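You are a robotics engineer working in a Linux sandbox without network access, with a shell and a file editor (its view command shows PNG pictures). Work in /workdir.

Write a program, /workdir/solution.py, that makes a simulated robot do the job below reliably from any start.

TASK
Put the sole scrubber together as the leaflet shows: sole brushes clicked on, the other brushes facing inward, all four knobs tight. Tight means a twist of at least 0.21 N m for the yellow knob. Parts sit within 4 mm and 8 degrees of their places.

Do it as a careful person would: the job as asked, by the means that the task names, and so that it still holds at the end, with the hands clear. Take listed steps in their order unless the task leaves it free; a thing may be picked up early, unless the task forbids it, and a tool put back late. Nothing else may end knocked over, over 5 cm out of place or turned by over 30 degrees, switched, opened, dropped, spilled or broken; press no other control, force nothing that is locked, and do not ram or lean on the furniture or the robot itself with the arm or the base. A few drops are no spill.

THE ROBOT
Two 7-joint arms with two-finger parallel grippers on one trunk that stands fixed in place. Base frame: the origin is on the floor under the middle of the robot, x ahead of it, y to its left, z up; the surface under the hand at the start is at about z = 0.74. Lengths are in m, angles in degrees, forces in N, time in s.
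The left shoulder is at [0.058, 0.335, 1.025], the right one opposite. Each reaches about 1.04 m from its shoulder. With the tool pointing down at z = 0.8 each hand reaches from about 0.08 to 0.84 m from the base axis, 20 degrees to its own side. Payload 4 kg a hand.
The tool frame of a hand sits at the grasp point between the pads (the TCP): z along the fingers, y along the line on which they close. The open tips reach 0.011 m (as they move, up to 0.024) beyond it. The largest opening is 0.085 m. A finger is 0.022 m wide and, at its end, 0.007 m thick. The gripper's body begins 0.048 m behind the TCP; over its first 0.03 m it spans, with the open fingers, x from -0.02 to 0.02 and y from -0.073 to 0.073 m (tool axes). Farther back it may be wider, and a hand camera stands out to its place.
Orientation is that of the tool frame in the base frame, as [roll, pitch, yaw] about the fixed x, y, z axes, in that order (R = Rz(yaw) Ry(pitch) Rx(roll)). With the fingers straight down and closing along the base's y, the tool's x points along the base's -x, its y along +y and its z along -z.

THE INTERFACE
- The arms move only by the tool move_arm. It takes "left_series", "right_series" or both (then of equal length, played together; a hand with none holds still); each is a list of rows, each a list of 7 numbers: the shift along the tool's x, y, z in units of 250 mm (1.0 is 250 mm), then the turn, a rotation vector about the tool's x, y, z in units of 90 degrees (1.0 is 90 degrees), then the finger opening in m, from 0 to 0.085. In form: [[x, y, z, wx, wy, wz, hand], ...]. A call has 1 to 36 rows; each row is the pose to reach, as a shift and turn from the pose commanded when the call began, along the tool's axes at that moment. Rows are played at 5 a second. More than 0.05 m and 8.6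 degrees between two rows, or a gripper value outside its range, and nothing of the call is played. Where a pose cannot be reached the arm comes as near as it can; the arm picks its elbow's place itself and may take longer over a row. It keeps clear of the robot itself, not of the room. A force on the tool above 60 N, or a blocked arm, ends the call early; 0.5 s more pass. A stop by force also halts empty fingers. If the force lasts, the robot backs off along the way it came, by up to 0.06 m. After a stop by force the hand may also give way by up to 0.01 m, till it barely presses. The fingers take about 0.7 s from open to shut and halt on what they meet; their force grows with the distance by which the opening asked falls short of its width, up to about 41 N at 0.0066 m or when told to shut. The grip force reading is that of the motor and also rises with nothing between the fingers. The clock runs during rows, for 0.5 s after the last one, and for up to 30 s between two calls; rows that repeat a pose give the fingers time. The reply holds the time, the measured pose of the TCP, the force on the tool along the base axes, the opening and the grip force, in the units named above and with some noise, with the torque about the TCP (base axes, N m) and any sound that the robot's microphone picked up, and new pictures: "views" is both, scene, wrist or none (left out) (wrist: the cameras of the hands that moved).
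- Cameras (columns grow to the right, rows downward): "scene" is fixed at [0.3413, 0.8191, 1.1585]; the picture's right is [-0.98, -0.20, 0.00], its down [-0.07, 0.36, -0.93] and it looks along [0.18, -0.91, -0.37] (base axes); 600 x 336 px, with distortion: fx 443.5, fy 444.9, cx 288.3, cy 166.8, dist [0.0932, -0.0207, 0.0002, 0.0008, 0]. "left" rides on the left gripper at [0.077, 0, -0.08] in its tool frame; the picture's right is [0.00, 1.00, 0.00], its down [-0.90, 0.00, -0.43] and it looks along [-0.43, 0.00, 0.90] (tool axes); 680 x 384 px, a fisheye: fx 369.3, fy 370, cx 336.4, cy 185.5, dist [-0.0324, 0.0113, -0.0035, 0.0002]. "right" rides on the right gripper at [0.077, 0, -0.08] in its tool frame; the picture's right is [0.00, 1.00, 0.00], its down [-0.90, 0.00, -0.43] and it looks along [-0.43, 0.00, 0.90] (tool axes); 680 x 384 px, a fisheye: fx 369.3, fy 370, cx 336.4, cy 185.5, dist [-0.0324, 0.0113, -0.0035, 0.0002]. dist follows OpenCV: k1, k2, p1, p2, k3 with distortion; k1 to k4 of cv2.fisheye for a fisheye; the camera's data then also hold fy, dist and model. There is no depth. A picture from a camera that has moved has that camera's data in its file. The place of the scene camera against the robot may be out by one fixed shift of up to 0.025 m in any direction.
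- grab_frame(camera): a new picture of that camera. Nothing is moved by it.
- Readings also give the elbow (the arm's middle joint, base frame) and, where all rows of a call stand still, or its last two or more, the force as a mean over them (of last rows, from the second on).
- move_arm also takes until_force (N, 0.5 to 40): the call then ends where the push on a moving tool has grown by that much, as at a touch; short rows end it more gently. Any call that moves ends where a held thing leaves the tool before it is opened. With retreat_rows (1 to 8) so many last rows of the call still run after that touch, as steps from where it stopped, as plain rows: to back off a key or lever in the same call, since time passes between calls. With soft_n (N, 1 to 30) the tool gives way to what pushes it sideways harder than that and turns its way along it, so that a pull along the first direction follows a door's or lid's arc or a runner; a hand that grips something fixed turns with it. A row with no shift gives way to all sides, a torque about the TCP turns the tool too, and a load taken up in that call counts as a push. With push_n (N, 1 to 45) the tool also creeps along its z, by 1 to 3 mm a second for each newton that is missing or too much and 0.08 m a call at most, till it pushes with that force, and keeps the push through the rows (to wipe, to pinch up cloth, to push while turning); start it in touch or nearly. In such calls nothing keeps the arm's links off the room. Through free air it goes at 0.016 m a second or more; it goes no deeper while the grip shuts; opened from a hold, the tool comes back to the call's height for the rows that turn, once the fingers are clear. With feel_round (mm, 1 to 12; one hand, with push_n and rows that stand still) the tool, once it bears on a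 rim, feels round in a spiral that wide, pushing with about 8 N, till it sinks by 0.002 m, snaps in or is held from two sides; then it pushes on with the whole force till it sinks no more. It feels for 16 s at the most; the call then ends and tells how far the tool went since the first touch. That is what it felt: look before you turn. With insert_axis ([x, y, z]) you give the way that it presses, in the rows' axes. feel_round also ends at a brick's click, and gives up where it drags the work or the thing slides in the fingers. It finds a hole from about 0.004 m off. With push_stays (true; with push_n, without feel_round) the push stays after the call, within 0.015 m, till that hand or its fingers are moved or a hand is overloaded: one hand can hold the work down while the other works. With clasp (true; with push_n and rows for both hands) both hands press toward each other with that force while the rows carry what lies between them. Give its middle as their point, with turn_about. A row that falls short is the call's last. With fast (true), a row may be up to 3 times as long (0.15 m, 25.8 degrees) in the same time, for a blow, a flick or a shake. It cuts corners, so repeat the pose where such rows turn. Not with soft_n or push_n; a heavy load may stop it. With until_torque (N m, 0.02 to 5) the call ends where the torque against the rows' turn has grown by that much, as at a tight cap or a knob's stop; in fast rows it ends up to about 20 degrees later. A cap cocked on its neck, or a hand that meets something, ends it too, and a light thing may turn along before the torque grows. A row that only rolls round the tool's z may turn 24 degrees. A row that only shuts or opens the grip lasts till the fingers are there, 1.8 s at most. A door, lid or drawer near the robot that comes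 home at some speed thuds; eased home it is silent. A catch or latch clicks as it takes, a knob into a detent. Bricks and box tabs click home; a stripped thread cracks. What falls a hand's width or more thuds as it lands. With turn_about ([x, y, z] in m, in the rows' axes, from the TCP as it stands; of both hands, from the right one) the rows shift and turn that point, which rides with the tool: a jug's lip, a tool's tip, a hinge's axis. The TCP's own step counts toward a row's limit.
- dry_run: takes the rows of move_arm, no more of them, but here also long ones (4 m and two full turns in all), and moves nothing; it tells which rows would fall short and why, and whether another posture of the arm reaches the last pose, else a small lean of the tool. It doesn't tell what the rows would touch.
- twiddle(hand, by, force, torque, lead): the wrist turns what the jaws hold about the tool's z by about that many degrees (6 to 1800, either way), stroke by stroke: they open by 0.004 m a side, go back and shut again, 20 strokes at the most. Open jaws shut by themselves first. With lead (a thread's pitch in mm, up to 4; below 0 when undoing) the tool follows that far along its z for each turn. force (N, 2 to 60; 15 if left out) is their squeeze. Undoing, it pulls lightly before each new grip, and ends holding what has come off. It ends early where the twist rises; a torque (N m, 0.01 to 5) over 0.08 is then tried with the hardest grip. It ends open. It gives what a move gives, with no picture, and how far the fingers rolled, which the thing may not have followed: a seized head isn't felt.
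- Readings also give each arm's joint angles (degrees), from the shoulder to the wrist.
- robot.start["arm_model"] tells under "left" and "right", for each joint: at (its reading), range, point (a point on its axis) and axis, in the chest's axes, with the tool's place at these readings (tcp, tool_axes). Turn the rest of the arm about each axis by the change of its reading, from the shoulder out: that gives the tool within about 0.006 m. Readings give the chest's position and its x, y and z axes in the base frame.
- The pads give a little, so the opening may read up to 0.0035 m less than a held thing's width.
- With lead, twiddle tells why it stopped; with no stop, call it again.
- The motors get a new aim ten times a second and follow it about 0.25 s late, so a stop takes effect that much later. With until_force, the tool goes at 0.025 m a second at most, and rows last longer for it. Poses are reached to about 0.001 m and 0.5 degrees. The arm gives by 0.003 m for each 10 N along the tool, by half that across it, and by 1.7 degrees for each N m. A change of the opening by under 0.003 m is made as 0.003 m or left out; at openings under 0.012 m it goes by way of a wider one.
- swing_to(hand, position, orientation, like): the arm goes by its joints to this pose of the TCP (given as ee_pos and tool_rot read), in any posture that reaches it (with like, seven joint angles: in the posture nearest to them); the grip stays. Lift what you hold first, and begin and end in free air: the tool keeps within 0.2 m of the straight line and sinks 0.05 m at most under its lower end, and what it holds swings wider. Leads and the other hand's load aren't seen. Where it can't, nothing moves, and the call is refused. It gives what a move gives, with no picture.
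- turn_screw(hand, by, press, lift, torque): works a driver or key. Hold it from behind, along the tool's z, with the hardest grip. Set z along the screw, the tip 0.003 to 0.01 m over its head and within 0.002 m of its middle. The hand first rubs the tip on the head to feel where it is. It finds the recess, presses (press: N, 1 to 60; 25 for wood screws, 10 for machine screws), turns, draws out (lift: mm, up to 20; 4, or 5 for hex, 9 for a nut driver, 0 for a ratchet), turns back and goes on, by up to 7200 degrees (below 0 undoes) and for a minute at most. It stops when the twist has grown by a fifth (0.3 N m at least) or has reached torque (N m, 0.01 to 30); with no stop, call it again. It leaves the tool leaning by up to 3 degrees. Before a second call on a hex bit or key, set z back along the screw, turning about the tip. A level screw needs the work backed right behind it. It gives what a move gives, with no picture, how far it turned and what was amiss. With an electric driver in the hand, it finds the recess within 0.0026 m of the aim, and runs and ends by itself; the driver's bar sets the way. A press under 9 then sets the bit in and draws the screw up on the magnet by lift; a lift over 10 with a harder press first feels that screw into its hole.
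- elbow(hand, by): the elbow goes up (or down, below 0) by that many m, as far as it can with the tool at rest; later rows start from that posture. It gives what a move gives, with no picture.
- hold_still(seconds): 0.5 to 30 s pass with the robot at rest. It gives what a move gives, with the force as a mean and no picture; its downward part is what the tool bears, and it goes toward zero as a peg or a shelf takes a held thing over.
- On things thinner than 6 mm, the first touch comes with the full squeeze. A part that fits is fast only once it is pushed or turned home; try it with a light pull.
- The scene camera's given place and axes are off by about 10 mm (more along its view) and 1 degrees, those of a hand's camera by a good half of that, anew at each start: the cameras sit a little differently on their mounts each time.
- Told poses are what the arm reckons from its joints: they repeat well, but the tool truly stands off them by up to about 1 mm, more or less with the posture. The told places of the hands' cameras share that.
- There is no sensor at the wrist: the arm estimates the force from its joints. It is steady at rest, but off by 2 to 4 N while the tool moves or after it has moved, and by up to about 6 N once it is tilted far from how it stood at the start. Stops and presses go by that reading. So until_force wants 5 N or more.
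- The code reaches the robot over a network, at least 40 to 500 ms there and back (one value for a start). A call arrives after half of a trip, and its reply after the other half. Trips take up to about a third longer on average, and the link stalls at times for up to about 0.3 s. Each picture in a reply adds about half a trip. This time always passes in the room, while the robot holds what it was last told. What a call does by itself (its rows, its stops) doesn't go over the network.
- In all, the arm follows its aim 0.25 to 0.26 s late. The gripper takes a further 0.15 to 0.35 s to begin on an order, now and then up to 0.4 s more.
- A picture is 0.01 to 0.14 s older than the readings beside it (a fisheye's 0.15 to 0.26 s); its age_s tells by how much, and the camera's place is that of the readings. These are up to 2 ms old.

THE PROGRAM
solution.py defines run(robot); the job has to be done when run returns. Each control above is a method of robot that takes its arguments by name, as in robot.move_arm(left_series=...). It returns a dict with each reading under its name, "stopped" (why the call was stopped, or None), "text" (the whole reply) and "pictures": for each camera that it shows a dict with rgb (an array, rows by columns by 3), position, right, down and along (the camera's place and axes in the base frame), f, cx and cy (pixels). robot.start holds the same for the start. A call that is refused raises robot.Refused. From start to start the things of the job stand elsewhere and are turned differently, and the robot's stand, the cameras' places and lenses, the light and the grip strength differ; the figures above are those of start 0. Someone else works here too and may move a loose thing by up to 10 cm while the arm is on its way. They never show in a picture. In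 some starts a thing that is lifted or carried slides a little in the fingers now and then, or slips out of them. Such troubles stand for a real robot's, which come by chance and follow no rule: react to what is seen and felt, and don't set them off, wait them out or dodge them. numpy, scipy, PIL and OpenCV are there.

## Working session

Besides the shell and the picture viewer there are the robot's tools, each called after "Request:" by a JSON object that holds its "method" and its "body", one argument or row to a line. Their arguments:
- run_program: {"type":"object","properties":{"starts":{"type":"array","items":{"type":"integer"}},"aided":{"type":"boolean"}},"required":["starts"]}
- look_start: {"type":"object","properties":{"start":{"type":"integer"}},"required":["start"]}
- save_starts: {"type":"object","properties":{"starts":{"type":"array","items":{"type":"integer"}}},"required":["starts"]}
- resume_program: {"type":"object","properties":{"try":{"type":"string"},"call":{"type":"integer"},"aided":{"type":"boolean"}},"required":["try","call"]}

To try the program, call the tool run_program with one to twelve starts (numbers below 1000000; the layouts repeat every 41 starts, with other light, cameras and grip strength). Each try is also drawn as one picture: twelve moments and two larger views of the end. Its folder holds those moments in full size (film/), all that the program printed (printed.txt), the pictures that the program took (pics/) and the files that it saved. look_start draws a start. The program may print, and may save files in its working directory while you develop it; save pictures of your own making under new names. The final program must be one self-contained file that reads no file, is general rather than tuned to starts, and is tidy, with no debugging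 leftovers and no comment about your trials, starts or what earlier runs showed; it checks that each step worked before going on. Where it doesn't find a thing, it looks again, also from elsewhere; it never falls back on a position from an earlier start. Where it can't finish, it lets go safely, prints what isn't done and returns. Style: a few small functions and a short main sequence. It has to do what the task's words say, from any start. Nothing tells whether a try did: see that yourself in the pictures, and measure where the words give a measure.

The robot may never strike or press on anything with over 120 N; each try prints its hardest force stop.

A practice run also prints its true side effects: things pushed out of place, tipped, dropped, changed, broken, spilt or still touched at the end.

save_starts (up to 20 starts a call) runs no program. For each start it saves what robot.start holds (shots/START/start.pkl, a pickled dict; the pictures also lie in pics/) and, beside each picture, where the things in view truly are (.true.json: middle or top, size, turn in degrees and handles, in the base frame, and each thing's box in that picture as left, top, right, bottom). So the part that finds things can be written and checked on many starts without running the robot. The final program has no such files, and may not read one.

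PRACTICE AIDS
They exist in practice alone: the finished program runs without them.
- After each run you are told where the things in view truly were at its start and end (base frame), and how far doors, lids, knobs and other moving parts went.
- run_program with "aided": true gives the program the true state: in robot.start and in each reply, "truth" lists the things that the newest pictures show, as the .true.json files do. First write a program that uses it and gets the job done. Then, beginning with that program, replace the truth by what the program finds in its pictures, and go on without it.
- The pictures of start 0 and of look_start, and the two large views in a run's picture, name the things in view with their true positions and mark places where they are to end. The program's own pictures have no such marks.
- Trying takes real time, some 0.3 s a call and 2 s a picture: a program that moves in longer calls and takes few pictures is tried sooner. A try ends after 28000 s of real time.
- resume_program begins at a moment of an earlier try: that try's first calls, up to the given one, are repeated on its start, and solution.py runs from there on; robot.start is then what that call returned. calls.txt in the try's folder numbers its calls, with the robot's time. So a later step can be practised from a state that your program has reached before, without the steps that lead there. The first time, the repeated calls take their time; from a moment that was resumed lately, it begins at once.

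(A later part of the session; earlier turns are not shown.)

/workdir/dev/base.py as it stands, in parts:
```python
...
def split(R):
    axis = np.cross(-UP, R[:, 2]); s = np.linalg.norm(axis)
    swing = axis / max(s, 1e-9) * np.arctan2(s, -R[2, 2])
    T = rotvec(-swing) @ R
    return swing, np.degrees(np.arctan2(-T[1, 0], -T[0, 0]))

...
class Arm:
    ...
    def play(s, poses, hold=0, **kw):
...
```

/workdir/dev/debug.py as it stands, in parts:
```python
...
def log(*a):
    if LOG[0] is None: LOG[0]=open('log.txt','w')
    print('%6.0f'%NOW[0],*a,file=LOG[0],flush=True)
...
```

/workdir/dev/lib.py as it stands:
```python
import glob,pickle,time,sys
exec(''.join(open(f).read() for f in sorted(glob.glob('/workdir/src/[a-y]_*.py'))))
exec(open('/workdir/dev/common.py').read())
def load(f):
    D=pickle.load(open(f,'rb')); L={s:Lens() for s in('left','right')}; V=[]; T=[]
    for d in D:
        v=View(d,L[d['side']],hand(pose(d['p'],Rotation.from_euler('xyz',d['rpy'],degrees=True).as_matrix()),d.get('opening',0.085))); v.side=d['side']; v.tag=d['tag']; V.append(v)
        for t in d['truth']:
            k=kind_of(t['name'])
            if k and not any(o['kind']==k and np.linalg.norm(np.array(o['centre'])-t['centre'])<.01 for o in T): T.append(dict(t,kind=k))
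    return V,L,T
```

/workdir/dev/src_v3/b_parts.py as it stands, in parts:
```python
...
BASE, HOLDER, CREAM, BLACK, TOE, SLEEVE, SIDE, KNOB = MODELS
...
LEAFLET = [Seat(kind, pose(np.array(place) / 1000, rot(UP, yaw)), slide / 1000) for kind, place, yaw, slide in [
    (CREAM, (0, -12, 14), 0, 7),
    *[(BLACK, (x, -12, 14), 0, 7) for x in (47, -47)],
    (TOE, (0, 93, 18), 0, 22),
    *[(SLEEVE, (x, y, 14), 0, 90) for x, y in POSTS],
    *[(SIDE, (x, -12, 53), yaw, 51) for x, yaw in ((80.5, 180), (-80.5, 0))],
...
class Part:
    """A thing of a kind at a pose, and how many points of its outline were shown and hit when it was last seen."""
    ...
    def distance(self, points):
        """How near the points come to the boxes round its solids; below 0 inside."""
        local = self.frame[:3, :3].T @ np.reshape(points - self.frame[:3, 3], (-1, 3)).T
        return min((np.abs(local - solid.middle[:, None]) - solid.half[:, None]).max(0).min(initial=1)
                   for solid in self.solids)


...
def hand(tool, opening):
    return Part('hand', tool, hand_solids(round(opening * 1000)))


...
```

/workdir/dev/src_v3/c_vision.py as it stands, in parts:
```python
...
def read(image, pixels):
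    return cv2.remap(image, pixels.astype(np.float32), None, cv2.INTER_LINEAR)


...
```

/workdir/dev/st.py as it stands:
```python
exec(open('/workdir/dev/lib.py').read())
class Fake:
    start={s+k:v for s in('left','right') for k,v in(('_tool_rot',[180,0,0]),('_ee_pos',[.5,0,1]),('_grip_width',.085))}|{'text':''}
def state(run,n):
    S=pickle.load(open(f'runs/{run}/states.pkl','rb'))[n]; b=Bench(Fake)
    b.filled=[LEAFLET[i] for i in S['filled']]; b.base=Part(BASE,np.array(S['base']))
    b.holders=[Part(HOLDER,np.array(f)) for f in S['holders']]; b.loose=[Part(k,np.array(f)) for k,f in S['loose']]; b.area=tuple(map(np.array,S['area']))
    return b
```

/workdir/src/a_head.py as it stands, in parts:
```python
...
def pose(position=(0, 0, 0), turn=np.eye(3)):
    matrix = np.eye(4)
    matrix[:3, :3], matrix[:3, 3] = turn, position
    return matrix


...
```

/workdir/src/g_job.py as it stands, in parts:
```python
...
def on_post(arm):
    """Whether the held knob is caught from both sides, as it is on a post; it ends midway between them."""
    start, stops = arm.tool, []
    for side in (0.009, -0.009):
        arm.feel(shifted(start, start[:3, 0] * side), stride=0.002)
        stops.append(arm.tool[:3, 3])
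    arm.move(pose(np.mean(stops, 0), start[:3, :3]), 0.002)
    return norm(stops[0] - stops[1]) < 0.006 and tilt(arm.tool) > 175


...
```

Request:
{"method": "run_program", "body": {
  "starts": [20,25],
  "aided": true
}}

```text
start 20: the program ran to its end; ended at 761 s after 344 calls; force stops 0; side effects: none; picture: runs/039_start20/film.png
truly, at the start (base frame, m): scrubber base middle [0.605, -0.021, 0.792], turned -91.0 degrees; red toe brush middle [0.504, 0.215, 0.786], turned -90.0 degrees; blue side brush middle [0.501, -0.182, 0.76], turned 90.0 degrees; blue side brush middle [0.594, -0.354, 0.76], turned 153.0 degrees; spacer sleeve middle [0.413, 0.231, 0.759], turned -34.0 degrees; spacer sleeve middle [0.41, 0.29, 0.759], turned 110.0 degrees; spacer sleeve middle [0.439, -0.097, 0.759], turned 77.0 degrees; spacer sleeve middle [0.56, -0.247, 0.759], turned 14.0 degrees; black sole brush middle [0.623, 0.144, 0.758], turned -97.0 degrees; cream sole brush middle [0.663, 0.272, 0.758], turned -78.0 degrees; black sole brush middle [0.64, 0.201, 0.758], turned -92.0 degrees; yellow knob middle [0.435, 0.002, 0.75], turned -32.0 degrees; yellow knob middle [0.386, 0.073, 0.75], turned 50.0 degrees; yellow knob middle [0.461, -0.325, 0.75], turned 69.0 degrees; yellow knob middle [0.456, -0.259, 0.75], turned -107.0 degrees; lace spool middle [0.535, -0.49, 0.752], turned 90.0 degrees
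truly, at the end (base frame, m): scrubber base middle [0.605, -0.021, 0.792], turned -91.0 degrees; red toe brush middle [0.688, -0.022, 0.8], turned -91.0 degrees; blue side brush middle [0.596, 0.059, 0.813], turned -91.0 degrees; blue side brush middle [0.591, -0.101, 0.813], turned 89.0 degrees; spacer sleeve middle [0.648, 0.073, 0.773], turned -128.0 degrees; spacer sleeve middle [0.543, 0.075, 0.773], turned 139.0 degrees; spacer sleeve middle [0.643, -0.116, 0.774], turned -28.0 degrees; spacer sleeve middle [0.54, -0.114, 0.774], turned 162.0 degrees; black sole brush middle [0.594, 0.026, 0.772], turned -91.0 degrees; cream sole brush middle [0.593, -0.021, 0.772], turned -91.0 degrees; black sole brush middle [0.592, -0.068, 0.772], turned -91.0 degrees; yellow knob middle [0.647, 0.072, 0.85], turned -62.0 degrees; yellow knob middle [0.543, 0.075, 0.85], turned 60.0 degrees; yellow knob middle [0.539, -0.113, 0.85], turned -1.0 degrees; yellow knob middle [0.643, -0.116, 0.85], turned 179.0 degrees; short white post middle [0.515, -0.56, 0.764], turned 90.0 degrees
truly, parts that move: brown carton right bottom flap turns from 90 (shut) to 0 (open) degrees: -0 at the start, -0 to -0 on the way, -0 at the end; brown carton back bottom flap turns from 90 (shut) to 0 (open) degrees: 0 at the start, 0 to 0 on the way, 0 at the end
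The scrubber is together.

start 25: the program ran to its end; ended at 1008 s after 412 calls; force stops 0; side effects: none; picture: runs/039_start25/film.png
truly, at the start (base frame, m): scrubber base middle [0.622, -0.014, 0.792], turned -87.0 degrees; red toe brush middle [0.554, 0.215, 0.786], turned -90.0 degrees; blue side brush middle [0.722, -0.196, 0.76], turned -75.0 degrees; blue side brush middle [0.652, -0.307, 0.76], turned -69.0 degrees; spacer sleeve middle [0.429, 0.227, 0.759], turned 84.0 degrees; spacer sleeve middle [0.439, -0.105, 0.759], turned 59.0 degrees; spacer sleeve middle [0.584, -0.168, 0.759], turned 154.0 degrees; spacer sleeve middle [0.473, 0.032, 0.759], turned -111.0 degrees; black sole brush middle [0.726, 0.142, 0.758], turned -91.0 degrees; cream sole brush middle [0.67, 0.278, 0.758], turned 97.0 degrees; black sole brush middle [0.728, 0.207, 0.758], turned -90.0 degrees; yellow knob middle [0.441, 0.124, 0.75], turned -55.0 degrees; yellow knob middle [0.481, 0.198, 0.75], turned -37.0 degrees; yellow knob middle [0.504, -0.24, 0.75], turned 167.0 degrees; yellow knob middle [0.443, -0.294, 0.75], turned 173.0 degrees; red tape gun middle [0.597, 0.424, 0.769], turned 10.0 degrees
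truly, at the end (base frame, m): scrubber base middle [0.622, -0.015, 0.792], turned -87.0 degrees; red toe brush middle [0.702, -0.011, 0.8], turned -87.0 degrees; blue side brush middle [0.614, -0.095, 0.813], turned 93.0 degrees; blue side brush middle [0.606, 0.064, 0.813], turned -87.0 degrees; spacer sleeve middle [0.657, 0.081, 0.773], turned -4.0 degrees; spacer sleeve middle [0.553, 0.076, 0.773], turned 92.0 degrees; spacer sleeve middle [0.667, -0.107, 0.773], turned -53.0 degrees; spacer sleeve middle [0.563, -0.111, 0.773], turned -139.0 degrees; black sole brush middle [0.612, -0.062, 0.772], turned -87.0 degrees; cream sole brush middle [0.61, -0.015, 0.772], turned -87.0 degrees; black sole brush middle [0.607, 0.031, 0.772], turned -87.0 degrees; yellow knob middle [0.553, 0.076, 0.85], turned -57.0 degrees; yellow knob middle [0.657, 0.081, 0.85], turned -57.0 degrees; yellow knob middle [0.666, -0.107, 0.85], turned 123.0 degrees; yellow knob middle [0.403, -0.283, 0.754], turned 80.0 degrees; brown carton right bottom flap middle [0.508, 0.62, 0.744], turned to -0.0 degrees (shut 90.0, open 0.0)
truly, parts that move: brown carton right bottom flap turns from 90 (shut) to 0 (open) degrees: -0 at the start, -0 to -0 on the way, -0 at the end
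the cream sole brush slipped out of the fingers
The scrubber is together.
```

```bash
cd /workdir; tail -48 runs/039_start25/log.txt | cut -c1-230
```

```text
   934    #385 move_ r  [0.6657, -0.1069, 0.868] [-180, 0, 3] w 0.0286 F [0, 5, 1] J [-14, 12, -24]  
   934 ON_POST
   934 SLID knob True [0.3 1.7 0.4] turn 0.4
   934 finish_step knob right
   943    #386 twidd r {'by': 120} [0.6662, -0.1083, 0.8672] [-180, 0, -117] w 0.0428 F [0, 0, 0] J [18, -15, -129]  ['fingers rolled: 120.0', 'strokes: 2']
   944    #387 move_ r  [0.6662, -0.1091, 0.8928] [-180, 0, -117] w 0.0428 F [-1, 0, 1] J [18, -15, -130]  
   944 STATE 387 fill
   944 fill_next_seat
   944 CHOSE knob [0.48  0.198 0.75 ] left p0 left p0 cost 1.3
   944 pick knob
   946    #388 move_ r  [0.6665, -0.1089, 0.9509] [-180, 0, -117] w 0.0428 F [0, 1, 0] J [18, -14, -131]  
   953    #389 swing r  [0.3595, -0.4996, 1.1002] [180, 0, -30] w 0.0428 F [0, -1, 0] J [7, 0, 0]  
   958    #390 swing l  [0.4798, 0.1982, 0.9512] [180, 0, -97] w 0.0428 F [0, 0, 0] J [-3, 1, 78]  
   958    #391 look l pic85
   958 CHECK knob moved 0.9 -1.1,0.9,0.0 y-1 t0 m1.00/50 
   961    #392 move_ l  [0.4796, 0.1992, 0.8792] [-180, 0, -98] w 0.0428 F [-1, -2, 0] J [-2, 1, 80]  
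   962    #393 move_ l  [0.4794, 0.1985, 0.8219] [180, 0, -98] w 0.0428 F [-1, -1, -1] J [-2, 1, 80]  
   962    #394 look l pic86
   962 CHECK knob moved 0.9 -1.0,1.8,0.0 y-0 t0 m1.00/50 
   964    #395 move_ l  [0.4801, 0.1996, 0.8077] [-180, 0, -97] w 0.0428 F [-1, -1, -3] J [-2, 2, 78]  
   968    #396 move_ l {'until_force': 6} [0.4799, 0.1995, 0.7668] [180, 0, -97] w 0.0428 F [-2, -1, 1] J [-2, 2, 78]  
   969    #397 move_ l  [0.48, 0.1995, 0.767] [180, 0, -97] w 0.0286 F [-2, -1, 1] J [-2, 2, 78]  
   972    #398 move_ l  [0.4803, 0.2001, 0.8967] [180, 0, -97] w 0.0286 F [-1, 0, -2] J [-2, 1, 79]  
   972 mount knob
   976    #399 move_ l  [0.6562, 0.0801, 0.8969] [-180, 0, 3] w 0.0286 F [0, 0, -2] J [22, -18, -17]  
   976    #400 look l pic87
   976 CHECK base moved 1.1 -1.9,-0.3,0.0 y-0 t0 m0.96/89 
   978    #401 move_ l  [0.6553, 0.0809, 0.884] [-180, 0, 3] w 0.0286 F [-2, 0, -1] J [22, -18, -16]  
   980    #402 move_ l  [0.6552, 0.0819, 0.8848] [-180, 0, 3] w 0.0286 F [-1, -1, -1] J [22, -18, -16]  
   980    #403 look l pic88
   980 CHECK knob moved 0.8 -2.6,-0.1,-0.2 y0 t0 m0.94/34 
   980 INHAND before -1.8,-0.1,-0.2 y0 t0 m1.00/50 
   980 CHECK base moved 0.1 -2.0,-0.2,0.0 y-0 t0 m0.97/89 
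   982    #404 move_ l  [0.6553, 0.0811, 0.8807] [-180, 0, 3] w 0.0286 F [-1, -1, -1] J [22, -18, -16]  
   982 slide_on left
   986    #405 move_ l {'until_force': 6} [0.655, 0.0811, 0.8671] [-180, 0, 3] w 0.0286 F [-1, 0, -2] J [22, -18, -16] stopped in row 16 (left hand): the force on the tool changed by as much as was asked; the commanded pose now l 
   987    #406 move_ l {'until_force': 6} [0.6551, 0.0811, 0.8671] [-180, 0, 3] w 0.0286 F [-2, 0, -2] J [22, -18, -16] stopped in row 3 (left hand): the force on the tool changed by as much as was asked; the commanded pose now li
   989    #407 move_ l {'until_force': 6} [0.655, 0.0811, 0.8671] [-180, 0, 3] w 0.0286 F [-2, -1, -2] J [22, -18, -16] stopped in row 3 (left hand): the force on the tool changed by as much as was asked; the commanded pose now li
   991    #408 move_ l  [0.655, 0.0811, 0.8671] [-180, 0, 3] w 0.0286 F [-2, -1, -2] J [22, -18, -16]  
   991 ON_POST
   991 SLID knob True [-0.  -0.1  0.1] turn 0.0
   991 finish_step knob left
   999    #409 twidd l {'by': 120} [0.6564, 0.0815, 0.8669] [180, 0, -117] w 0.0428 F [0, 0, 0] J [-12, 10, 90]  ['fingers rolled: 120.0', 'strokes: 2']
  1000    #410 move_ l  [0.6561, 0.0812, 0.8922] [180, 0, -117] w 0.0428 F [0, -2, 0] J [-12, 10, 90]  
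  1000 free_hands
  1002    #411 move_ l  [0.6559, 0.0817, 0.9513] [180, 0, -117] w 0.0428 F [0, -2, -2] J [-13, 10, 90]  
  1007    #412 swing l  [0.3596, 0.4999, 1.0999] [180, 0, 30] w 0.0428 F [2, -1, 0] J [6, 0, 0]  
  1007 END
```

```bash
cd /workdir; grep -n "CHOSE knob" runs/039_start25/log.txt; awk '/CHOSE knob/{n++} n>=1&&n<=3' runs/039_start25/log.txt | grep -v "look" | cut -c1-215 | sed 's/stopped in row \([0-9]*\) ([a-z]* hand): the force on the tool changed.*/TOUCH \1/' | head -90
```

```text
513:   778 CHOSE knob [0.44  0.124 0.75 ] left p0 left p0 cost 1.2
552:   838 CHOSE knob [ 0.443 -0.295  0.75 ] right p0 right p0 cost 1.3
591:   895 CHOSE knob [ 0.504 -0.241  0.75 ] right p0 right p0 cost 1.3
630:   944 CHOSE knob [0.48  0.198 0.75 ] left p0 left p0 cost 1.3
   778 CHOSE knob [0.44  0.124 0.75 ] left p0 left p0 cost 1.2
   778 pick knob
   780    #316 move_ l  [0.36, 0.4995, 1.1003] [180, 0, 30] w 0.0408 F [-2, 0, -4] J [4, 0, 0]  
   781    #317 move_ r  [0.6156, -0.0931, 0.9493] [-180, 0, -177] w 0.0592 F [0, 0, 0] J [-35, 26, 145]  
   790    #318 swing r  [0.3598, -0.5001, 1.1003] [180, 0, -30] w 0.0592 F [0, 0, -2] J [5, 0, 0]  
   795    #319 swing l  [0.44, 0.124, 0.9522] [-180, 0, -114] w 0.0408 F [-1, 0, 0] J [-2, 1, 84]  
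   795 CHECK knob moved 1.3 -0.8,1.0,0.0 y-1 t0 m1.00/50 
   798    #321 move_ l  [0.4397, 0.1242, 0.8791] [-180, 0, -116] w 0.0408 F [0, 1, -2] J [-3, 2, 85]  
   799    #322 move_ l  [0.4397, 0.1254, 0.8216] [-180, 0, -116] w 0.0408 F [-2, 0, -1] J [-2, 2, 86]  
   799 CHECK knob moved 0.6 -0.3,1.4,0.0 y-0 t0 m1.00/50 
   802    #324 move_ l  [0.4401, 0.1254, 0.8074] [-180, 0, -115] w 0.0408 F [1, 0, 0] J [-2, 2, 86]  
   805    #325 move_ l {'until_force': 6} [0.4411, 0.125, 0.7669] [-180, 0, -115] w 0.0408 F [1, 0, -2] J [-2, 2, 85]  
   806    #326 move_ l  [0.4412, 0.1249, 0.7671] [-180, 0, -115] w 0.0286 F [1, 0, -2] J [-2, 2, 85]  
   809    #327 move_ l  [0.4414, 0.1246, 0.8972] [-180, 0, -115] w 0.0286 F [-2, 1, -1] J [-2, 1, 86]  
   809 mount knob
   814    #328 move_ l  [0.5529, 0.077, 0.8969] [180, 0, 3] w 0.0286 F [0, 0, -2] J [27, -19, -16]  
   814 CHECK base moved 0.1 -0.6,-0.7,0.0 y0 t0 m0.98/51 
   816    #330 move_ l  [0.5524, 0.0765, 0.884] [180, 0, 4] w 0.0286 F [-1, -1, -1] J [28, -21, -15]  
   818    #331 move_ l  [0.5526, 0.0755, 0.885] [180, 0, 4] w 0.0286 F [-1, 0, -1] J [28, -21, -15]  
   818 CHECK knob moved 0.7 -2.1,0.5,-0.1 y-0 t-1 m0.94/35 
   818 INHAND before -1.4,0.5,-0.1 y-0 t-1 m1.00/50 
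   818 CHECK base moved 0.6 -1.1,-1.0,0.0 y0 t0 m0.81/52 
   819    #333 move_ l  [0.5508, 0.0762, 0.8815] [-180, 0, 3] w 0.0286 F [0, 0, -1] J [28, -21, -15]  
   819 slide_on left
   823    #334 move_ l {'until_force': 6} [0.5514, 0.0763, 0.8676] [-180, 0, 3] w 0.0286 F [-1, 0, 0] J [28, -21, -14] TOUCH 16
   825    #335 move_ l {'until_force': 6} [0.5514, 0.0763, 0.8676] [-180, 0, 3] w 0.0286 F [0, 0, 0] J [28, -21, -14] TOUCH 4
   827    #336 move_ l {'until_force': 6} [0.5514, 0.0763, 0.8676] [-180, 0, 3] w 0.0286 F [0, 0, -1] J [28, -21, -14] TOUCH 4
   828    #337 move_ l  [0.5514, 0.0763, 0.8676] [-180, 0, 3] w 0.0286 F [-2, 0, 0] J [27, -21, -14]  
   828 ON_POST
   828 SLID knob True [-0.5  0.4  0.5] turn 0.4
   828 finish_step knob left
   836    #338 twidd l {'by': 120} [0.5519, 0.0769, 0.8672] [180, 0, -117] w 0.0428 F [0, 0, 0] J [-15, 12, 81]  ['fingers rolled: 120.0', 'strokes: 2']
   838    #339 move_ l  [0.5525, 0.0773, 0.8923] [180, 0, -117] w 0.0428 F [-1, 0, -2] J [-16, 12, 81]  
   838 STATE 339 fill
   838 fill_next_seat
   838 CHOSE knob [ 0.443 -0.295  0.75 ] right p0 right p0 cost 1.3
   838 pick knob
   839    #340 move_ r  [0.3599, -0.5, 1.1003] [180, 0, -30] w 0.0411 F [-1, 0, -1] J [5, 0, 0]  
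   841    #341 move_ l  [0.5523, 0.0773, 0.9515] [180, 0, -117] w 0.0428 F [-1, -1, -2] J [-17, 11, 82]  
   846    #342 swing l  [0.3592, 0.5002, 1.1002] [-180, 0, 30] w 0.0428 F [-1, -1, 0] J [4, 0, 0]  
   852    #343 swing r  [0.442, -0.2952, 0.9523] [-180, 0, 109] w 0.0411 F [-1, 0, 0] J [-2, 1, 103]  
   852 CHECK knob moved 0.7 0.3,-0.9,0.0 y-0 t0 m1.00/50 
   855    #345 move_ r  [0.4432, -0.2944, 0.8787] [180, 0, 113] w 0.0411 F [0, 0, 0] J [-3, 2, 106]  
   857    #346 move_ r  [0.4438, -0.2949, 0.822] [180, 0, 113] w 0.0411 F [-1, 1, 0] J [-2, 1, 107]  
   857 CHECK knob moved 0.3 0.5,-1.1,0.0 y-0 t0 m1.00/50 
   859    #348 move_ r  [0.4435, -0.2949, 0.8068] [180, 0, 113] w 0.0411 F [0, 0, -1] J [-2, 1, 106]  
   862    #349 move_ r {'until_force': 6} [0.4429, -0.2953, 0.7675] [180, 0, 113] w 0.0411 F [-1, 0, 0] J [-2, 2, 106]  
   864    #350 move_ r  [0.4436, -0.2951, 0.7678] [-180, 0, 113] w 0.0286 F [-1, -1, 0] J [-2, 2, 106]  
   866    #351 move_ r  [0.4432, -0.2952, 0.8977] [-180, 0, 113] w 0.0286 F [-2, 0, -1] J [-2, 1, 107]  
   866 mount knob
   871    #352 move_ r  [0.5625, -0.1133, 0.8976] [-180, 0, 3] w 0.0286 F [-1, 0, 0] J [24, -17, -7]  
   871 CHECK base moved 1.5 -0.1,-1.1,0.0 y-0 t0 m0.76/82 
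   873    #354 move_ r  [0.563, -0.1142, 0.8849] [180, 0, 3] w 0.0286 F [-1, 0, -1] J [24, -17, -8]  
   874    #355 move_ r  [0.5631, -0.1131, 0.8859] [-180, 0, 3] w 0.0286 F [-1, 0, 0] J [24, -17, -7]  
   874 CHECK knob moved 0.6 -0.3,-0.0,0.1 y0 t0 m0.74/35 
   874 INHAND before -0.9,-0.1,0.1 y0 t0 m1.00/50 
   874 CHECK base moved 0.9 -0.1,-0.1,0.0 y-0 t0 m0.94/52 
   876    #357 move_ r  [0.5619, -0.1134, 0.8813] [-180, 0, 3] w 0.0286 F [-1, 0, 0] J [24, -18, -7]  
   876 slide_on right
   880    #358 move_ r {'until_force': 6} [0.5622, -0.1119, 0.8703] [-180, 0, 3] w 0.0286 F [-1, 0, 0] J [23, -18, -7] TOUCH 16
   882    #359 move_ r {'until_force': 6} [0.5636, -0.1124, 0.8711] [-180, 0, 3] w 0.0286 F [-1, 0, 0] J [23, -18, -7] TOUCH 4
   884    #360 move_ r {'until_force': 6} [0.5612, -0.1118, 0.8699] [-180, 0, 3] w 0.0286 F [0, 0, 1] J [23, -18, -7] TOUCH 5
   886    #361 move_ r  [0.5617, -0.1132, 0.8707] [180, 0, 3] w 0.0286 F [-1, 0, 1] J [23, -17, -7]  
   886 ON_POST
   886 SLID knob True [-1.1 -0.4  2.9] turn 0.3
   886 finish_step knob right
   894    #362 twidd r {'by': 120} [0.5621, -0.1128, 0.8707] [180, 0, -117] w 0.0435 F [-1, -1, 0] J [42, -32, -117]  ['heard: thud', 'fingers rolled: 120.0', 'strokes: 2']
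   895    #363 move_ r  [0.562, -0.1121, 0.8919] [180, 0, -117] w 0.0435 F [0, -1, -1] J [43, -31, -118]  
   895 STATE 363 fill
   895 fill_next_seat
   895 CHOSE knob [ 0.504 -0.241  0.75 ] right p0 right p0 cost 1.3
   895 pick knob
   897    #364 move_ r  [0.562, -0.1125, 0.8916] [180, 0, -117] w 0.0408 F [0, 0, 0] J [43, -31, -118]  
   898    #365 move_ r  [0.5614, -0.113, 0.9519] [180, 0, -117] w 0.0408 F [0, 0, 0] J [44, -28, -120]  
   901    #366 swing r  [0.5041, -0.2407, 0.9524] [-180, 0, -73] w 0.0408 F [-1, 1, 0] J [1, -1, -83]  
   901 CHECK knob moved 0.7 -0.7,-0.1,0.0 y0 t0 m1.00/50 
   904    #368 move_ r  [0.5023, -0.2407, 0.8786] [180, 0, -73] w 0.0408 F [-1, 0, 0] J [1, -1, -83]  
   906    #369 move_ r  [0.504, -0.2402, 0.8218] [-180, 0, -72] w 0.0408 F [-1, 1, 0] J [2, -1, -83]  
   906 CHECK knob moved 0.5 -1.2,0.1,0.0 y-0 t0 m1.00/50 
   907    #371 move_ r  [0.5023, -0.2399, 0.8069] [-180, 0, -73] w 0.0408 F [-1, 0, 0] J [2, -2, -83]  
   910    #372 move_ r {'until_force': 6} [0.5031, -0.2397, 0.7668] [180, 0, -73] w 0.0408 F [-1, 1, 1] J [2, -2, -83]  
   912    #373 move_ r  [0.5029, -0.2397, 0.7676] [180, 0, -73] w 0.0286 F [-1, 1, 0] J [2, -2, -83]  
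   914    #374 move_ r  [0.5027, -0.2406, 0.8979] [180, 0, -73] w 0.0286 F [0, 0, -1] J [1, -1, -84]  
   914 mount knob
   918    #375 move_ r  [0.6664, -0.1071, 0.8983] [-180, 0, 3] w 0.0286 F [-1, 0, 1] J [-15, 12, -23]  
   918 CHECK base moved 1.5 -1.3,-1.2,0.0 y-0 t0 m0.85/104 
   920    #377 move_ r  [0.6656, -0.1082, 0.8841] [-180, 0, 3] w 0.0286 F [-1, 0, 0] J [-15, 12, -23]  
   922    #378 move_ r  [0.6657, -0.108, 0.8859] [180, 0, 3] w 0.0286 F [-1, 0, 1] J [-15, 13, -23]  
   922 CHECK knob moved 0.6 -1.0,-0.2,0.3 y0 t0 m0.58/36 
   922 INHAND before -0.4,-0.1,0.3 y0 t0 m1.00/50 
```

```bash
cd /workdir; python3 - <<'E'
import glob,re,numpy as np
R=[]
for f in sorted(glob.glob('runs/*/log.txt')):
    L=open(f).read().split('\n'); 
    for i,l in enumerate(L):
        if 'ON_POST' in l or 'OFF_POST' in l:
            mv=[x for x in L[max(0,i-12):i] if '#' in x and 'look' not in x][-4:]
            P=np.array([eval(re.search(r'\[([^\]]*)\]',x).group(0)) for x in mv])
            j=[k for k in range(i,0,-1) if '#' in L[k] and 'move' in L[k] and 'until' not in L[k] and 'push' not in L[k]][1]
            z0=eval(re.search(r'\[([^\]]*)\]',L[j]).group(0))[2]
            nxt=' '.join(L[i:i+6]); sl=re.search(r'SLID knob \w+ (\[[^\]]*\])',L[i+1])
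            print(f.split('/')[1][:11],l.split()[1],'z',((P[:,2]-.867)*1000).round(1),'span %.1f'%(np.linalg.norm(P[1]-P[2])*1000),sl.group(1) if sl else '', 'THUD' if 'thud' in nxt else '','round' if 'feel_round' in ' '.join(L[max(0,i-7):i]) else '')
E
```

```text
028_start23 ON_POST z [-68.2 -68.2 -68.2 -68.2] span 1.6   
028_start23 OFF_POST z [ 32.7 -68.2 -68.1 -68.2] span 1.3   
028_start23 OFF_POST z [-68.2 -68.2 -68.4 -68.4] span 0.5   round
028_start23 OFF_POST z [-68.1 -68.  -68.  -67.9] span 1.0   
028_start23 OFF_POST z [ 32.1 -68.5 -68.6 -68.6] span 0.9   
028_start23 ON_POST z [-68.7 -68.7 -68.7 -68.8] span 1.4   round
028_start23 OFF_POST z [ 32.3 -68.1 -68.1 -67.9] span 0.2   
028_start23 OFF_POST z [ 32.2 -68.5 -68.5 -68.5] span 0.6   
028_start23 OFF_POST z [-69.  -69.  -69.1 -69.1] span 1.4   
028_start23 OFF_POST z [-68.8 -68.7 -68.9 -68.9] span 1.8   round
028_start23 OFF_POST z [ 30.9 -68.6 -68.7 -68.7] span 1.0   
028_start23 OFF_POST z [ 32.  -68.8 -68.7 -68.7] span 1.2   
028_start23 OFF_POST z [ 31.  -68.9 -68.9 -68.9] span 0.8   
028_start23 OFF_POST z [ 33.2 -67.7 -67.7 -67.6] span 0.5   
028_start23 OFF_POST z [ 31.7 -67.7 -67.8 -67.8] span 0.5   
028_start23 OFF_POST z [ 31.9 -68.2 -68.  -67.9] span 1.2   
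028_start23 OFF_POST z [-68.1 -68.2 -68.1 -68.1] span 1.6   
028_start23 OFF_POST z [-68.1 -68.1 -68.  -67.9] span 0.8   round
028_start23 OFF_POST z [ 31.4 -68.3 -68.2 -68.2] span 0.6   
028_start23 OFF_POST z [-68.4 -68.4 -68.3 -68.3] span 1.4   round
028_start23 OFF_POST z [-68.2 -68.2 -68.1 -67.9] span 0.8   round
028_start7 ON_POST z [-68.3 -68.3 -68.3 -68.3] span 1.3   
028_start7 OFF_POST z [ 31.9 -68.4 -68.3 -68.3] span 1.5   
028_start7 ON_POST z [-68.7 -68.4 -68.4 -68.3] span 1.6   round
028_start7 OFF_POST z [ 32.7 -67.3 -67.4 -67.3] span 0.9   
028_start7 OFF_POST z [-67.8 -67.8 -67.8 -67.8] span 0.8   round
028_start7 OFF_POST z [-68.3 -68.3 -68.1 -68.1] span 1.4   round
028_start7 OFF_POST z [ 32.7 -67.5 -67.6 -67.6] span 1.3   
028_start7 OFF_POST z [-67.3 -67.3 -67.3 -67.3] span 0.6   round
028_start7 OFF_POST z [ 32.1 -67.9 -67.9 -67.9] span 1.3   
028_start7 OFF_POST z [ 32.4 -67.9 -68.2 -68.2] span 1.3   
028_start7 OFF_POST z [-68.2 -68.2 -68.1 -68.1] span 1.0   round
028_start7 OFF_POST z [ 32.2 -68.3 -68.4 -68.3] span 1.2   
028_start7 OFF_POST z [-68.8 -68.8 -69.  -68.9] span 1.1   round
028_start7 OFF_POST z [-69.2 -69.1 -68.9 -68.9] span 0.7   
031_start15 ON_POST z [1.2 4.2 2.8 3.3] span 3.0 [-0.2  0.9  2.3]  
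031_start15 OFF_POST z [4.3 4.4 4.4 4.4] span 18.0   
031_start15 ON_POST z [0.6 0.6 0.6 0.6] span 0.0 [-2.8  0.9 -0. ]  round
031_start15 ON_POST z [1.5 1.5 1.4 1.4] span 0.1 [0.5 0.6 0.2]  
031_start15 ON_POST z [2.3 2.3 2.3 2.3] span 0.0 [-0.3 -0.3  0. ]  
031_start4 ON_POST z [0.3 0.3 0.3 0.3] span 0.0 [ 0.5 -0.7  0.3]  
031_start4 OFF_POST z [2.6 3.3 3.8 4.1] span 9.0   
031_start4 ON_POST z [0. 0. 0. 0.] span 0.0 [-1.5  0.  -0.1]  round
031_start4 ON_POST z [0.4 0.4 1.8 1.7] span 1.4 [-0.8  0.2  1.6]  
031_start4 ON_POST z [0.7 0.7 0.7 0.7] span 0.0 [ 0.3 -0.9  0.3]  
035_start19 ON_POST z [-1.2 -1.2 -1.2 -1.2] span 0.0 [ 0.   0.8 -1.8]  
035_start19 OFF_POST z [3.7 3.9 4.4 3.9] span 18.0   
035_start19 ON_POST z [-0.1 -0.1 -0.1 -0.1] span 0.0 [-2.5 -0.7 -1.3]  round
035_start19 ON_POST z [0.6 0.6 0.6 0.6] span 0.0 [-0.5  1.3  0.2]  
035_start19 ON_POST z [0.5 0.5 0.5 0.5] span 0.0 [ 0.7 -1.   0.5]  
035_start23 ON_POST z [0.2 3.2 1.4 2.2] span 3.0 [-0.2 -0.9  1.9]  
035_start23 ON_POST z [1.  3.2 1.8 3.2] span 2.0 [ 0.3 -0.4  3.1]  
035_start23 ON_POST z [0.4 0.4 0.4 0.4] span 0.0 [-0.3  0.6  0.5]  
036_start22 ON_POST z [0.8 0.8 0.8 0.8] span 0.0 [-0.9 -0.4  0.2]  
036_start22 ON_POST z [3.  4.  2.3 3.5] span 2.6 [-0.7 -0.2  3.1]  
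036_start22 OFF_POST z [3.5 3.7 3.7 3.3] span 17.6   
036_start22 ON_POST z [-0.3 -0.3 -0.3 -0.3] span 0.0 [-2.3  1.1  0.1]  round
036_start22 ON_POST z [0.3 0.3 0.3 0.3] span 0.0 [0.4 0.1 0. ]  
036_start25 ON_POST z [2.5 2.8 3.2 2.5] span 3.9 [-1.7  0.3  2.4]  
036_start25 ON_POST z [-0.3 -0.3 -0.3 -0.3] span 0.1 [-0.2  0.3  0.2]  
036_start25 ON_POST z [1.3 2.  4.4 1.2] span 3.5 [0.5 1.5 0.3]  
036_start26 ON_POST z [0.9 0.9 0.9 0.9] span 0.0 [-0.3 -0.8  0.8]  
036_start26 ON_POST z [0.7 0.7 0.7 0.7] span 0.0 [0.6 0.6 0.3]  
036_start26 ON_POST z [1.2 1.2 1.2 1.2] span 0.0 [ 0.1 -1.1  0.6]  
036_start26 ON_POST z [0.6 0.6 0.6 0.6] span 0.1 [-0.4 -0.1  0.3]  
036_start27 ON_POST z [0.2 0.2 0.2 0.2] span 0.0 [-0.2  0.3  0.5]  
036_start27 OFF_POST z [2.2 2.6 3.4 3.4] span 8.3   
036_start27 ON_POST z [-0.4 -0.5 -0.4 -0.4] span 0.1 [-0.7 -1.1  0.2]  round
036_start27 ON_POST z [1. 1. 1. 1.] span 0.0 [0.5 0.8 0.6]  
036_start27 ON_POST z [0.3 0.3 0.3 0.3] span 0.1 [-0.3 -1.   0.1]  
036_start28 ON_POST z [2.1 2.6 2.9 2. ] span 3.2 [-0.1  0.9  2.4]  
036_start28 ON_POST z [2.4 3.8 1.7 4. ] span 3.3 [-0.  -1.3  3.7]  
036_start28 OFF_POST z [2.6 3.1 3.3 3.6] span 9.3   
036_start28 ON_POST z [-0.2 -0.2 -0.2 -0.2] span 0.0 [-1.4 -0.4 -0.3]  round
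036_start28 OFF_POST z [3.5 3.9 4.2 4.2] span 9.2   
036_start28 ON_POST z [0.8 0.8 0.8 0.8] span 0.1 [-0.   2.1  0.2]  round
039_start20 ON_POST z [0.6 3.4 1.8 2.4] span 2.7 [-0.6 -0.2  2. ]  
039_start20 OFF_POST z [3.  3.8 3.8 3.9] span 10.4   
039_start20 ON_POST z [-0.1 -0.1 -0.1 -0.1] span 0.0 [-1.   1.5  0.2]  round
039_start20 ON_POST z [0.8 0.8 0.8 0.8] span 0.0 [-0.  -0.3  0.7]  
039_start20 ON_POST z [0.7 0.7 0.7 0.7] span 0.0 [-0.   1.6  0.7]  
039_start25 ON_POST z [0.6 0.6 0.6 0.6] span 0.0 [-0.5  0.4  0.5]  
039_start25 ON_POST z [3.3 4.1 2.9 3.7] span 2.7 [-1.1 -0.4  2.9] THUD 
039_start25 ON_POST z [1. 1. 1. 1.] span 0.1 [0.3 1.7 0.4]  
039_start25 ON_POST z [0.1 0.1 0.1 0.1] span 0.1 [-0.  -0.1  0.1]  
```

```bash
cd /workdir; python3 - <<'E'
def sub(f,a,b):
    s=open(f).read(); assert s.count(a)==1,(f,a,s.count(a)); open(f,'w').write(s.replace(a,b))
f='src/g_job.py'
sub(f,'''"""Whether the held knob is caught from both sides, as it is on a post; it ends midway between them."""''','''"""Whether the held knob has no play from side to side, as on its thread; it ends in the middle of any play."""''')
sub(f,"norm(stops[0] - stops[1]) < 0.006 and","norm(stops[0] - stops[1]) < 0.0008 and")
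E
./make.sh dev "QUICK[0]=True; ATTEMPTS=2; first(KNOB); STOP[0]=lambda n,b:n=='fill_next_seat' and len(b.filled)==4"
```

```text
1679 solution.py
```

Request:
{"method": "run_program", "body": {
  "starts": [63,69],
  "aided": true
}}

```text
start 63: the program ran to its end; ended at 358 s after 129 calls; force stops 0; side effects: none; picture: runs/040_start63/film.png
truly, at the start (base frame, m): scrubber base middle [0.578, -0.07, 0.792], turned -90.0 degrees; red toe brush middle [0.504, 0.165, 0.786], turned -90.0 degrees; blue side brush middle [0.626, -0.255, 0.76], turned -113.0 degrees; blue side brush middle [0.523, -0.4, 0.76], turned -141.0 degrees; spacer sleeve middle [0.39, 0.019, 0.759], turned -1.0 degrees; spacer sleeve middle [0.402, 0.246, 0.759], turned -115.0 degrees; spacer sleeve middle [0.53, 0.073, 0.759], turned 99.0 degrees; spacer sleeve middle [0.37, -0.366, 0.759], turned -2.0 degrees; black sole brush middle [0.635, 0.081, 0.758], turned -95.0 degrees; cream sole brush middle [0.635, 0.234, 0.758], turned -91.0 degrees; black sole brush middle [0.663, 0.183, 0.758], turned -91.0 degrees; yellow knob middle [0.404, 0.139, 0.75], turned 139.0 degrees; yellow knob middle [0.395, -0.06, 0.75], turned -133.0 degrees; yellow knob middle [0.434, -0.264, 0.75], turned 58.0 degrees; yellow knob middle [0.73, -0.163, 0.75], turned -88.0 degrees; red tape gun middle [0.547, 0.374, 0.769], turned 10.0 degrees
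truly, at the end (base frame, m): scrubber base middle [0.578, -0.07, 0.792], turned -90.0 degrees; red toe brush middle [0.504, 0.165, 0.786], turned -90.0 degrees; blue side brush middle [0.626, -0.255, 0.76], turned -113.0 degrees; blue side brush middle [0.523, -0.4, 0.76], turned -141.0 degrees; spacer sleeve middle [0.39, 0.019, 0.759], turned -1.0 degrees; spacer sleeve middle [0.402, 0.246, 0.759], turned -115.0 degrees; spacer sleeve middle [0.53, 0.073, 0.759], turned 99.0 degrees; spacer sleeve middle [0.37, -0.366, 0.759], turned -2.0 degrees; black sole brush middle [0.635, 0.081, 0.758], turned -95.0 degrees; cream sole brush middle [0.635, 0.234, 0.758], turned -91.0 degrees; black sole brush middle [0.663, 0.183, 0.758], turned -91.0 degrees; yellow knob middle [0.514, 0.024, 0.85], turned -60.0 degrees; yellow knob middle [0.618, 0.024, 0.85], turned 180.0 degrees; yellow knob middle [0.514, -0.164, 0.85], turned 180.0 degrees; yellow knob middle [0.618, -0.164, 0.85], turned 0.0 degrees; sole scrubber leaflet middle [0.864, -0.013, 0.873], turned -92.0 degrees
truly, parts that move: brown carton right bottom flap turns from 90 (shut) to 0 (open) degrees: -0 at the start, -0 to -0 on the way, -0 at the end
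dev stop

start 69: the program ran to its end; ended at 620 s after 198 calls; force stops 0; side effects: none; picture: runs/040_start69/film.png
truly, at the start (base frame, m): scrubber base middle [0.576, 0.031, 0.792], turned -86.0 degrees; red toe brush middle [0.504, 0.265, 0.786], turned -90.0 degrees; blue side brush middle [0.605, -0.15, 0.76], turned -92.0 degrees; blue side brush middle [0.797, -0.219, 0.76], turned -90.0 degrees; spacer sleeve middle [0.414, 0.137, 0.759], turned -156.0 degrees; spacer sleeve middle [0.373, 0.21, 0.759], turned -12.0 degrees; spacer sleeve middle [0.416, 0.084, 0.759], turned 29.0 degrees; spacer sleeve middle [0.434, -0.118, 0.759], turned 140.0 degrees; black sole brush middle [0.655, 0.185, 0.758], turned -90.0 degrees; cream sole brush middle [0.689, 0.321, 0.758], turned -93.0 degrees; black sole brush middle [0.663, 0.267, 0.758], turned -86.0 degrees; yellow knob middle [0.427, 0.206, 0.75], turned -8.0 degrees; yellow knob middle [0.432, 0.311, 0.75], turned -179.0 degrees; yellow knob middle [0.412, -0.199, 0.75], turned -34.0 degrees; yellow knob middle [0.405, 0.031, 0.75], turned 115.0 degrees; red tape gun middle [0.547, 0.474, 0.769], turned 10.0 degrees
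truly, at the end (base frame, m): scrubber base middle [0.576, 0.031, 0.792], turned -86.0 degrees; red toe brush middle [0.504, 0.265, 0.786], turned -90.0 degrees; blue side brush middle [0.606, -0.15, 0.76], turned -92.0 degrees; blue side brush middle [0.797, -0.219, 0.76], turned -90.0 degrees; spacer sleeve middle [0.414, 0.137, 0.759], turned -156.0 degrees; spacer sleeve middle [0.373, 0.21, 0.759], turned -12.0 degrees; spacer sleeve middle [0.416, 0.084, 0.759], turned 29.0 degrees; spacer sleeve middle [0.434, -0.118, 0.759], turned 140.0 degrees; black sole brush middle [0.655, 0.185, 0.758], turned -90.0 degrees; cream sole brush middle [0.689, 0.321, 0.758], turned -93.0 degrees; black sole brush middle [0.663, 0.267, 0.758], turned -86.0 degrees; yellow knob middle [0.61, 0.128, 0.85], turned 4.0 degrees; yellow knob middle [0.506, 0.121, 0.85], turned -56.0 degrees; yellow knob middle [0.462, -0.165, 0.754], turned 147.0 degrees; yellow knob middle [0.518, -0.066, 0.85], turned -55.0 degrees; short white post middle [0.515, -0.51, 0.764], turned 90.0 degrees
the knob slipped out of the fingers
the fingers met something by the knob
Not done: knob, cream sole brush, black sole brush, black sole brush, toe brush, sleeve, sleeve, sleeve, sleeve, side brush, side brush
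```

```bash
cd /workdir; for r in runs/040*; do grep -h "POST\|SLID\|feel_round\|TROUBLE\|thud" $r/log.txt | cut -c1-330 | sed 's/move_ .*\] w/ /'; done
```

```text
   184 ON_POST
   184 SLID knob True [ 0.2 -0.9  0.5] turn 0.1
   240 ON_POST
   240 SLID knob True [ 0.7 -1.1  0.4] turn 0.5
   293 ON_POST
   293 SLID knob True [0.4 0.9 0.4] turn 0.4
   348 ON_POST
   348 SLID knob True [0.7 0.8 0.5] turn 0.2
   124 ON_POST
   124 SLID knob True [-0.7  0.2  0.5] turn 0.5
   165    #53   0.0192 F [-1, 1, 0] J [-2, 2, 96] stopped in row 7 (left hand): the held thing left the tool; the commanded pose is now the measured one ['heard: thud']
   165 TROUBLE the knob slipped out of the fingers
   359 ON_POST
   359 SLID knob True [-0.2 -0.2 -1. ] turn 0.2
   411 ON_POST
   411 SLID knob True [ 0.4 -0.4  0. ] turn 0.2
   611 TROUBLE the fingers met something by the knob
```

```bash
cd /workdir; grep -n "ODD\|knob \[" runs/040_start69/log.txt | tail -12;  awk '$1>=411' runs/040_start69/log.txt | grep -v "look\|^        " | cut -c1-200 | sed 's/stopped in row \([0-9]*\) ([a-z]* hand): the force on the tool changed.*/TOUCH \1/' | grep -v "swing" | head -70; grep " look " runs/040_start69/log.txt | tail -3
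```

```text
29:        knob [0.426 0.205 0.75 ] -0.6,-0.6,0.0 y-2 t0 m1.00/136 
30:        knob [0.431 0.311 0.75 ] -0.8,-0.3,0.0 y-4 t0 m1.00/87 
41:    70 CHOSE knob [0.404 0.031 0.75 ] right p0 right p0 cost 1.1
79:   133 CHOSE knob [ 0.411 -0.199  0.75 ] left p0 left p0 cost 1.2
144:        knob [0.427 0.205 0.75 ] -0.5,-0.5,0.0 y1 t0 m1.00/314 
145:        knob [0.431 0.311 0.75 ] -0.8,-0.3,0.0 y2 t0 m1.00/300 
146:        knob [ 0.494 -0.11   0.756] 0.1,0.0,2.5 y-2 t0 m0.88/407 
154:        ODD yellow knob [0.493, -0.111, 0.754] yaw 147.0 tilt 90
158:   280 CHOSE knob [0.431 0.311 0.75 ] left p0 left p0 cost 1.4
197:   369 CHOSE knob [0.427 0.205 0.75 ] left p0 left p0 cost 1.5
291:        knob [ 0.463 -0.164  0.756] 0.1,0.1,2.5 y-2 t0 m0.83/389 
299:        ODD yellow knob [0.462, -0.165, 0.754] yaw 147.0 tilt 90
   411    #137 move_ l  [0.6093, 0.1275, 0.8673] [-180, 0, 4] w 0.0285 F [0, 2, 1] J [32, -25, -7]  
   411 ON_POST
   411 SLID knob True [ 0.4 -0.4  0. ] turn 0.2
   411 finish_step knob left
   419    #138 twidd l {'by': 120} [0.6097, 0.1277, 0.867] [-180, 0, -116] w 0.0425 F [-2, 0, 0] J [-12, 10, 90]  ['fingers rolled: 120.0', 'strokes: 2']
   420    #139 move_ l  [0.6092, 0.1282, 0.8915] [-180, 0, -116] w 0.0425 F [0, 2, 1] J [-12, 9, 90]  
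   420 STATE 139 fill
   420 fill_next_seat
   420 slide knob left
   424    #140 move_ l  [0.6093, 0.1281, 0.8915] [-180, 0, -116] w 0.0 F [0, 2, 1] J [-12, 9, 90]  
   426    #141 move_ l  [0.6097, 0.1275, 0.9546] [-180, 0, -116] w 0.0 F [0, 2, 0] J [-13, 9, 91]  
   430    #143 move_ l  [0.4944, -0.1098, 0.88] [-180, 0, -135] w 0.0 F [0, 2, 1] J [-1, 1, 90]  
   432    #144 move_ l  [0.4941, -0.1105, 0.8166] [180, 0, -135] w 0.0 F [-1, 1, 1] J [-1, 1, 89]  
   436    #145 move_ l {'until_force': 6} [0.4948, -0.1104, 0.7921] [180, 0, -135] w 0.0 F [-1, 1, 1] J [0, 0, 90] TOUCH 17
   444    #146 move_ l {'push_n': 7} [0.4655, -0.1645, 0.7922] [-180, 0, -135] w 0.0 F [2, 3, 6] J [0, 0, 84]  
   446    #147 move_ l  [0.463, -0.1646, 0.8177] [180, 0, -135] w 0.0 F [0, 1, 0] J [0, 0, 84]  
   447    #148 move_ l  [0.4656, -0.1642, 0.8224] [-179, 0, -135] w 0.0 F [-1, 1, 0] J [0, 1, 84]  
   447 STATE 148 stock
   447 take_stock
   449    #149 move_ l  [0.4655, -0.1641, 0.8223] [-179, 0, -135] w 0.0851 F [-1, 1, -1] J [0, 1, 84]  
   451    #150 move_ l  [0.4657, -0.1648, 0.8811] [-179, 0, -135] w 0.0851 F [2, 1, 1] J [-1, 1, 84]  
   452    #151 move_ l  [0.4656, -0.1648, 0.9409] [-179, 0, -135] w 0.0851 F [0, 2, 2] J [-1, 1, 84]  
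   561 STOCK 
   561 STATE 186 stocked
   561 relocate knob base
   561 pick knob
   593    #187 move_ l  [0.3597, 0.5001, 1.1] [180, 0, 30] w 0.0451 F [-1, 2, 1] J [8, -1, 0]  
   602 CHECK knob moved 0.4 0.2,0.0,2.5 y-0 t0 m0.94/48 
   605    #191 move_ l  [0.4787, -0.1395, 0.8808] [-180, -20, -123] w 0.0451 F [2, 3, 2] J [-1, -21, 93]  
   607    #192 move_ l  [0.4777, -0.1401, 0.8191] [180, -20, -123] w 0.0451 F [-1, 2, 0] J [-2, -21, 95]  
   607 CHECK knob moved 0.2 0.0,-0.1,2.5 y0 t0 m0.96/47 
   609    #194 move_ l  [0.4755, -0.1441, 0.8051] [180, -20, -123] w 0.0451 F [0, 2, 0] J [-3, -21, 95]  
   611    #195 move_ l {'until_force': 6} [0.4753, -0.1459, 0.7993] [-180, -20, -122] w 0.0451 F [0, 2, 1] J [-3, -21, 95] TOUCH 4
   611 TROUBLE the fingers met something by the knob
   611 free_hands
   613    #196 move_ l  [0.4748, -0.1456, 0.8941] [-180, -20, -123] w 0.0451 F [0, 3, 0] J [-3, -19, 90]  
   614    #197 move_ l  [0.4749, -0.1456, 0.9542] [-180, -20, -123] w 0.0451 F [0, 2, 1] J [-3, -18, 87]  
   620 END
   561    #186 look r pic53
   602    #190 look l pic54
   607    #193 look l pic55
```

```bash
cd /workdir; python3 dev/pic.py 040_start69 54 55; cat > /tmp/t.py <<'E'
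exec(open('/workdir/dev/st.py').read())
import pickle
S=pickle.load(open('runs/040_start69/states.pkl','rb'))[186]
L=[s for s in LEAFLET if s.kind==KNOB]; LEAFLET[:]=L+[s for s in LEAFLET if s.kind!=KNOB]
b=state('040_start69',186)
for p in ([0.4753, -0.1459, 0.7993],[.4735,-.149,.79],[.466,-.16,.765]):
    tool=pose(p,Rotation.from_euler('xyz',[-180,-20,-122],degrees=True).as_matrix()); h=hand(tool,.0451)
    print([(t.kind[:6],round(h.distance(t.skin)*1000,1),int(np.argmin([Part('hand',tool,[s]).distance(t.skin) for s in h.solids]))) for t in b.things if h.distance(t.skin)<.03])
E
python3 /tmp/t.py
```

```text
[('base', np.float64(21.1), 7), ('side b', np.float64(20.1), 3), ('knob', np.float64(12.4), 0), ('sleeve', np.float64(8.3), 0), ('knob', np.float64(5.7), 7)]
[('base', np.float64(21.3), 7), ('side b', np.float64(17.8), 5), ('knob', np.float64(7.6), 0), ('sleeve', np.float64(6.4), 2), ('knob', np.float64(5.9), 7)]
[('base', np.float64(25.3), 7), ('side b', np.float64(8.9), 5), ('knob', np.float64(5.2), 0), ('sleeve', np.float64(-1.5), 4), ('knob', np.float64(9.9), 7)]
```

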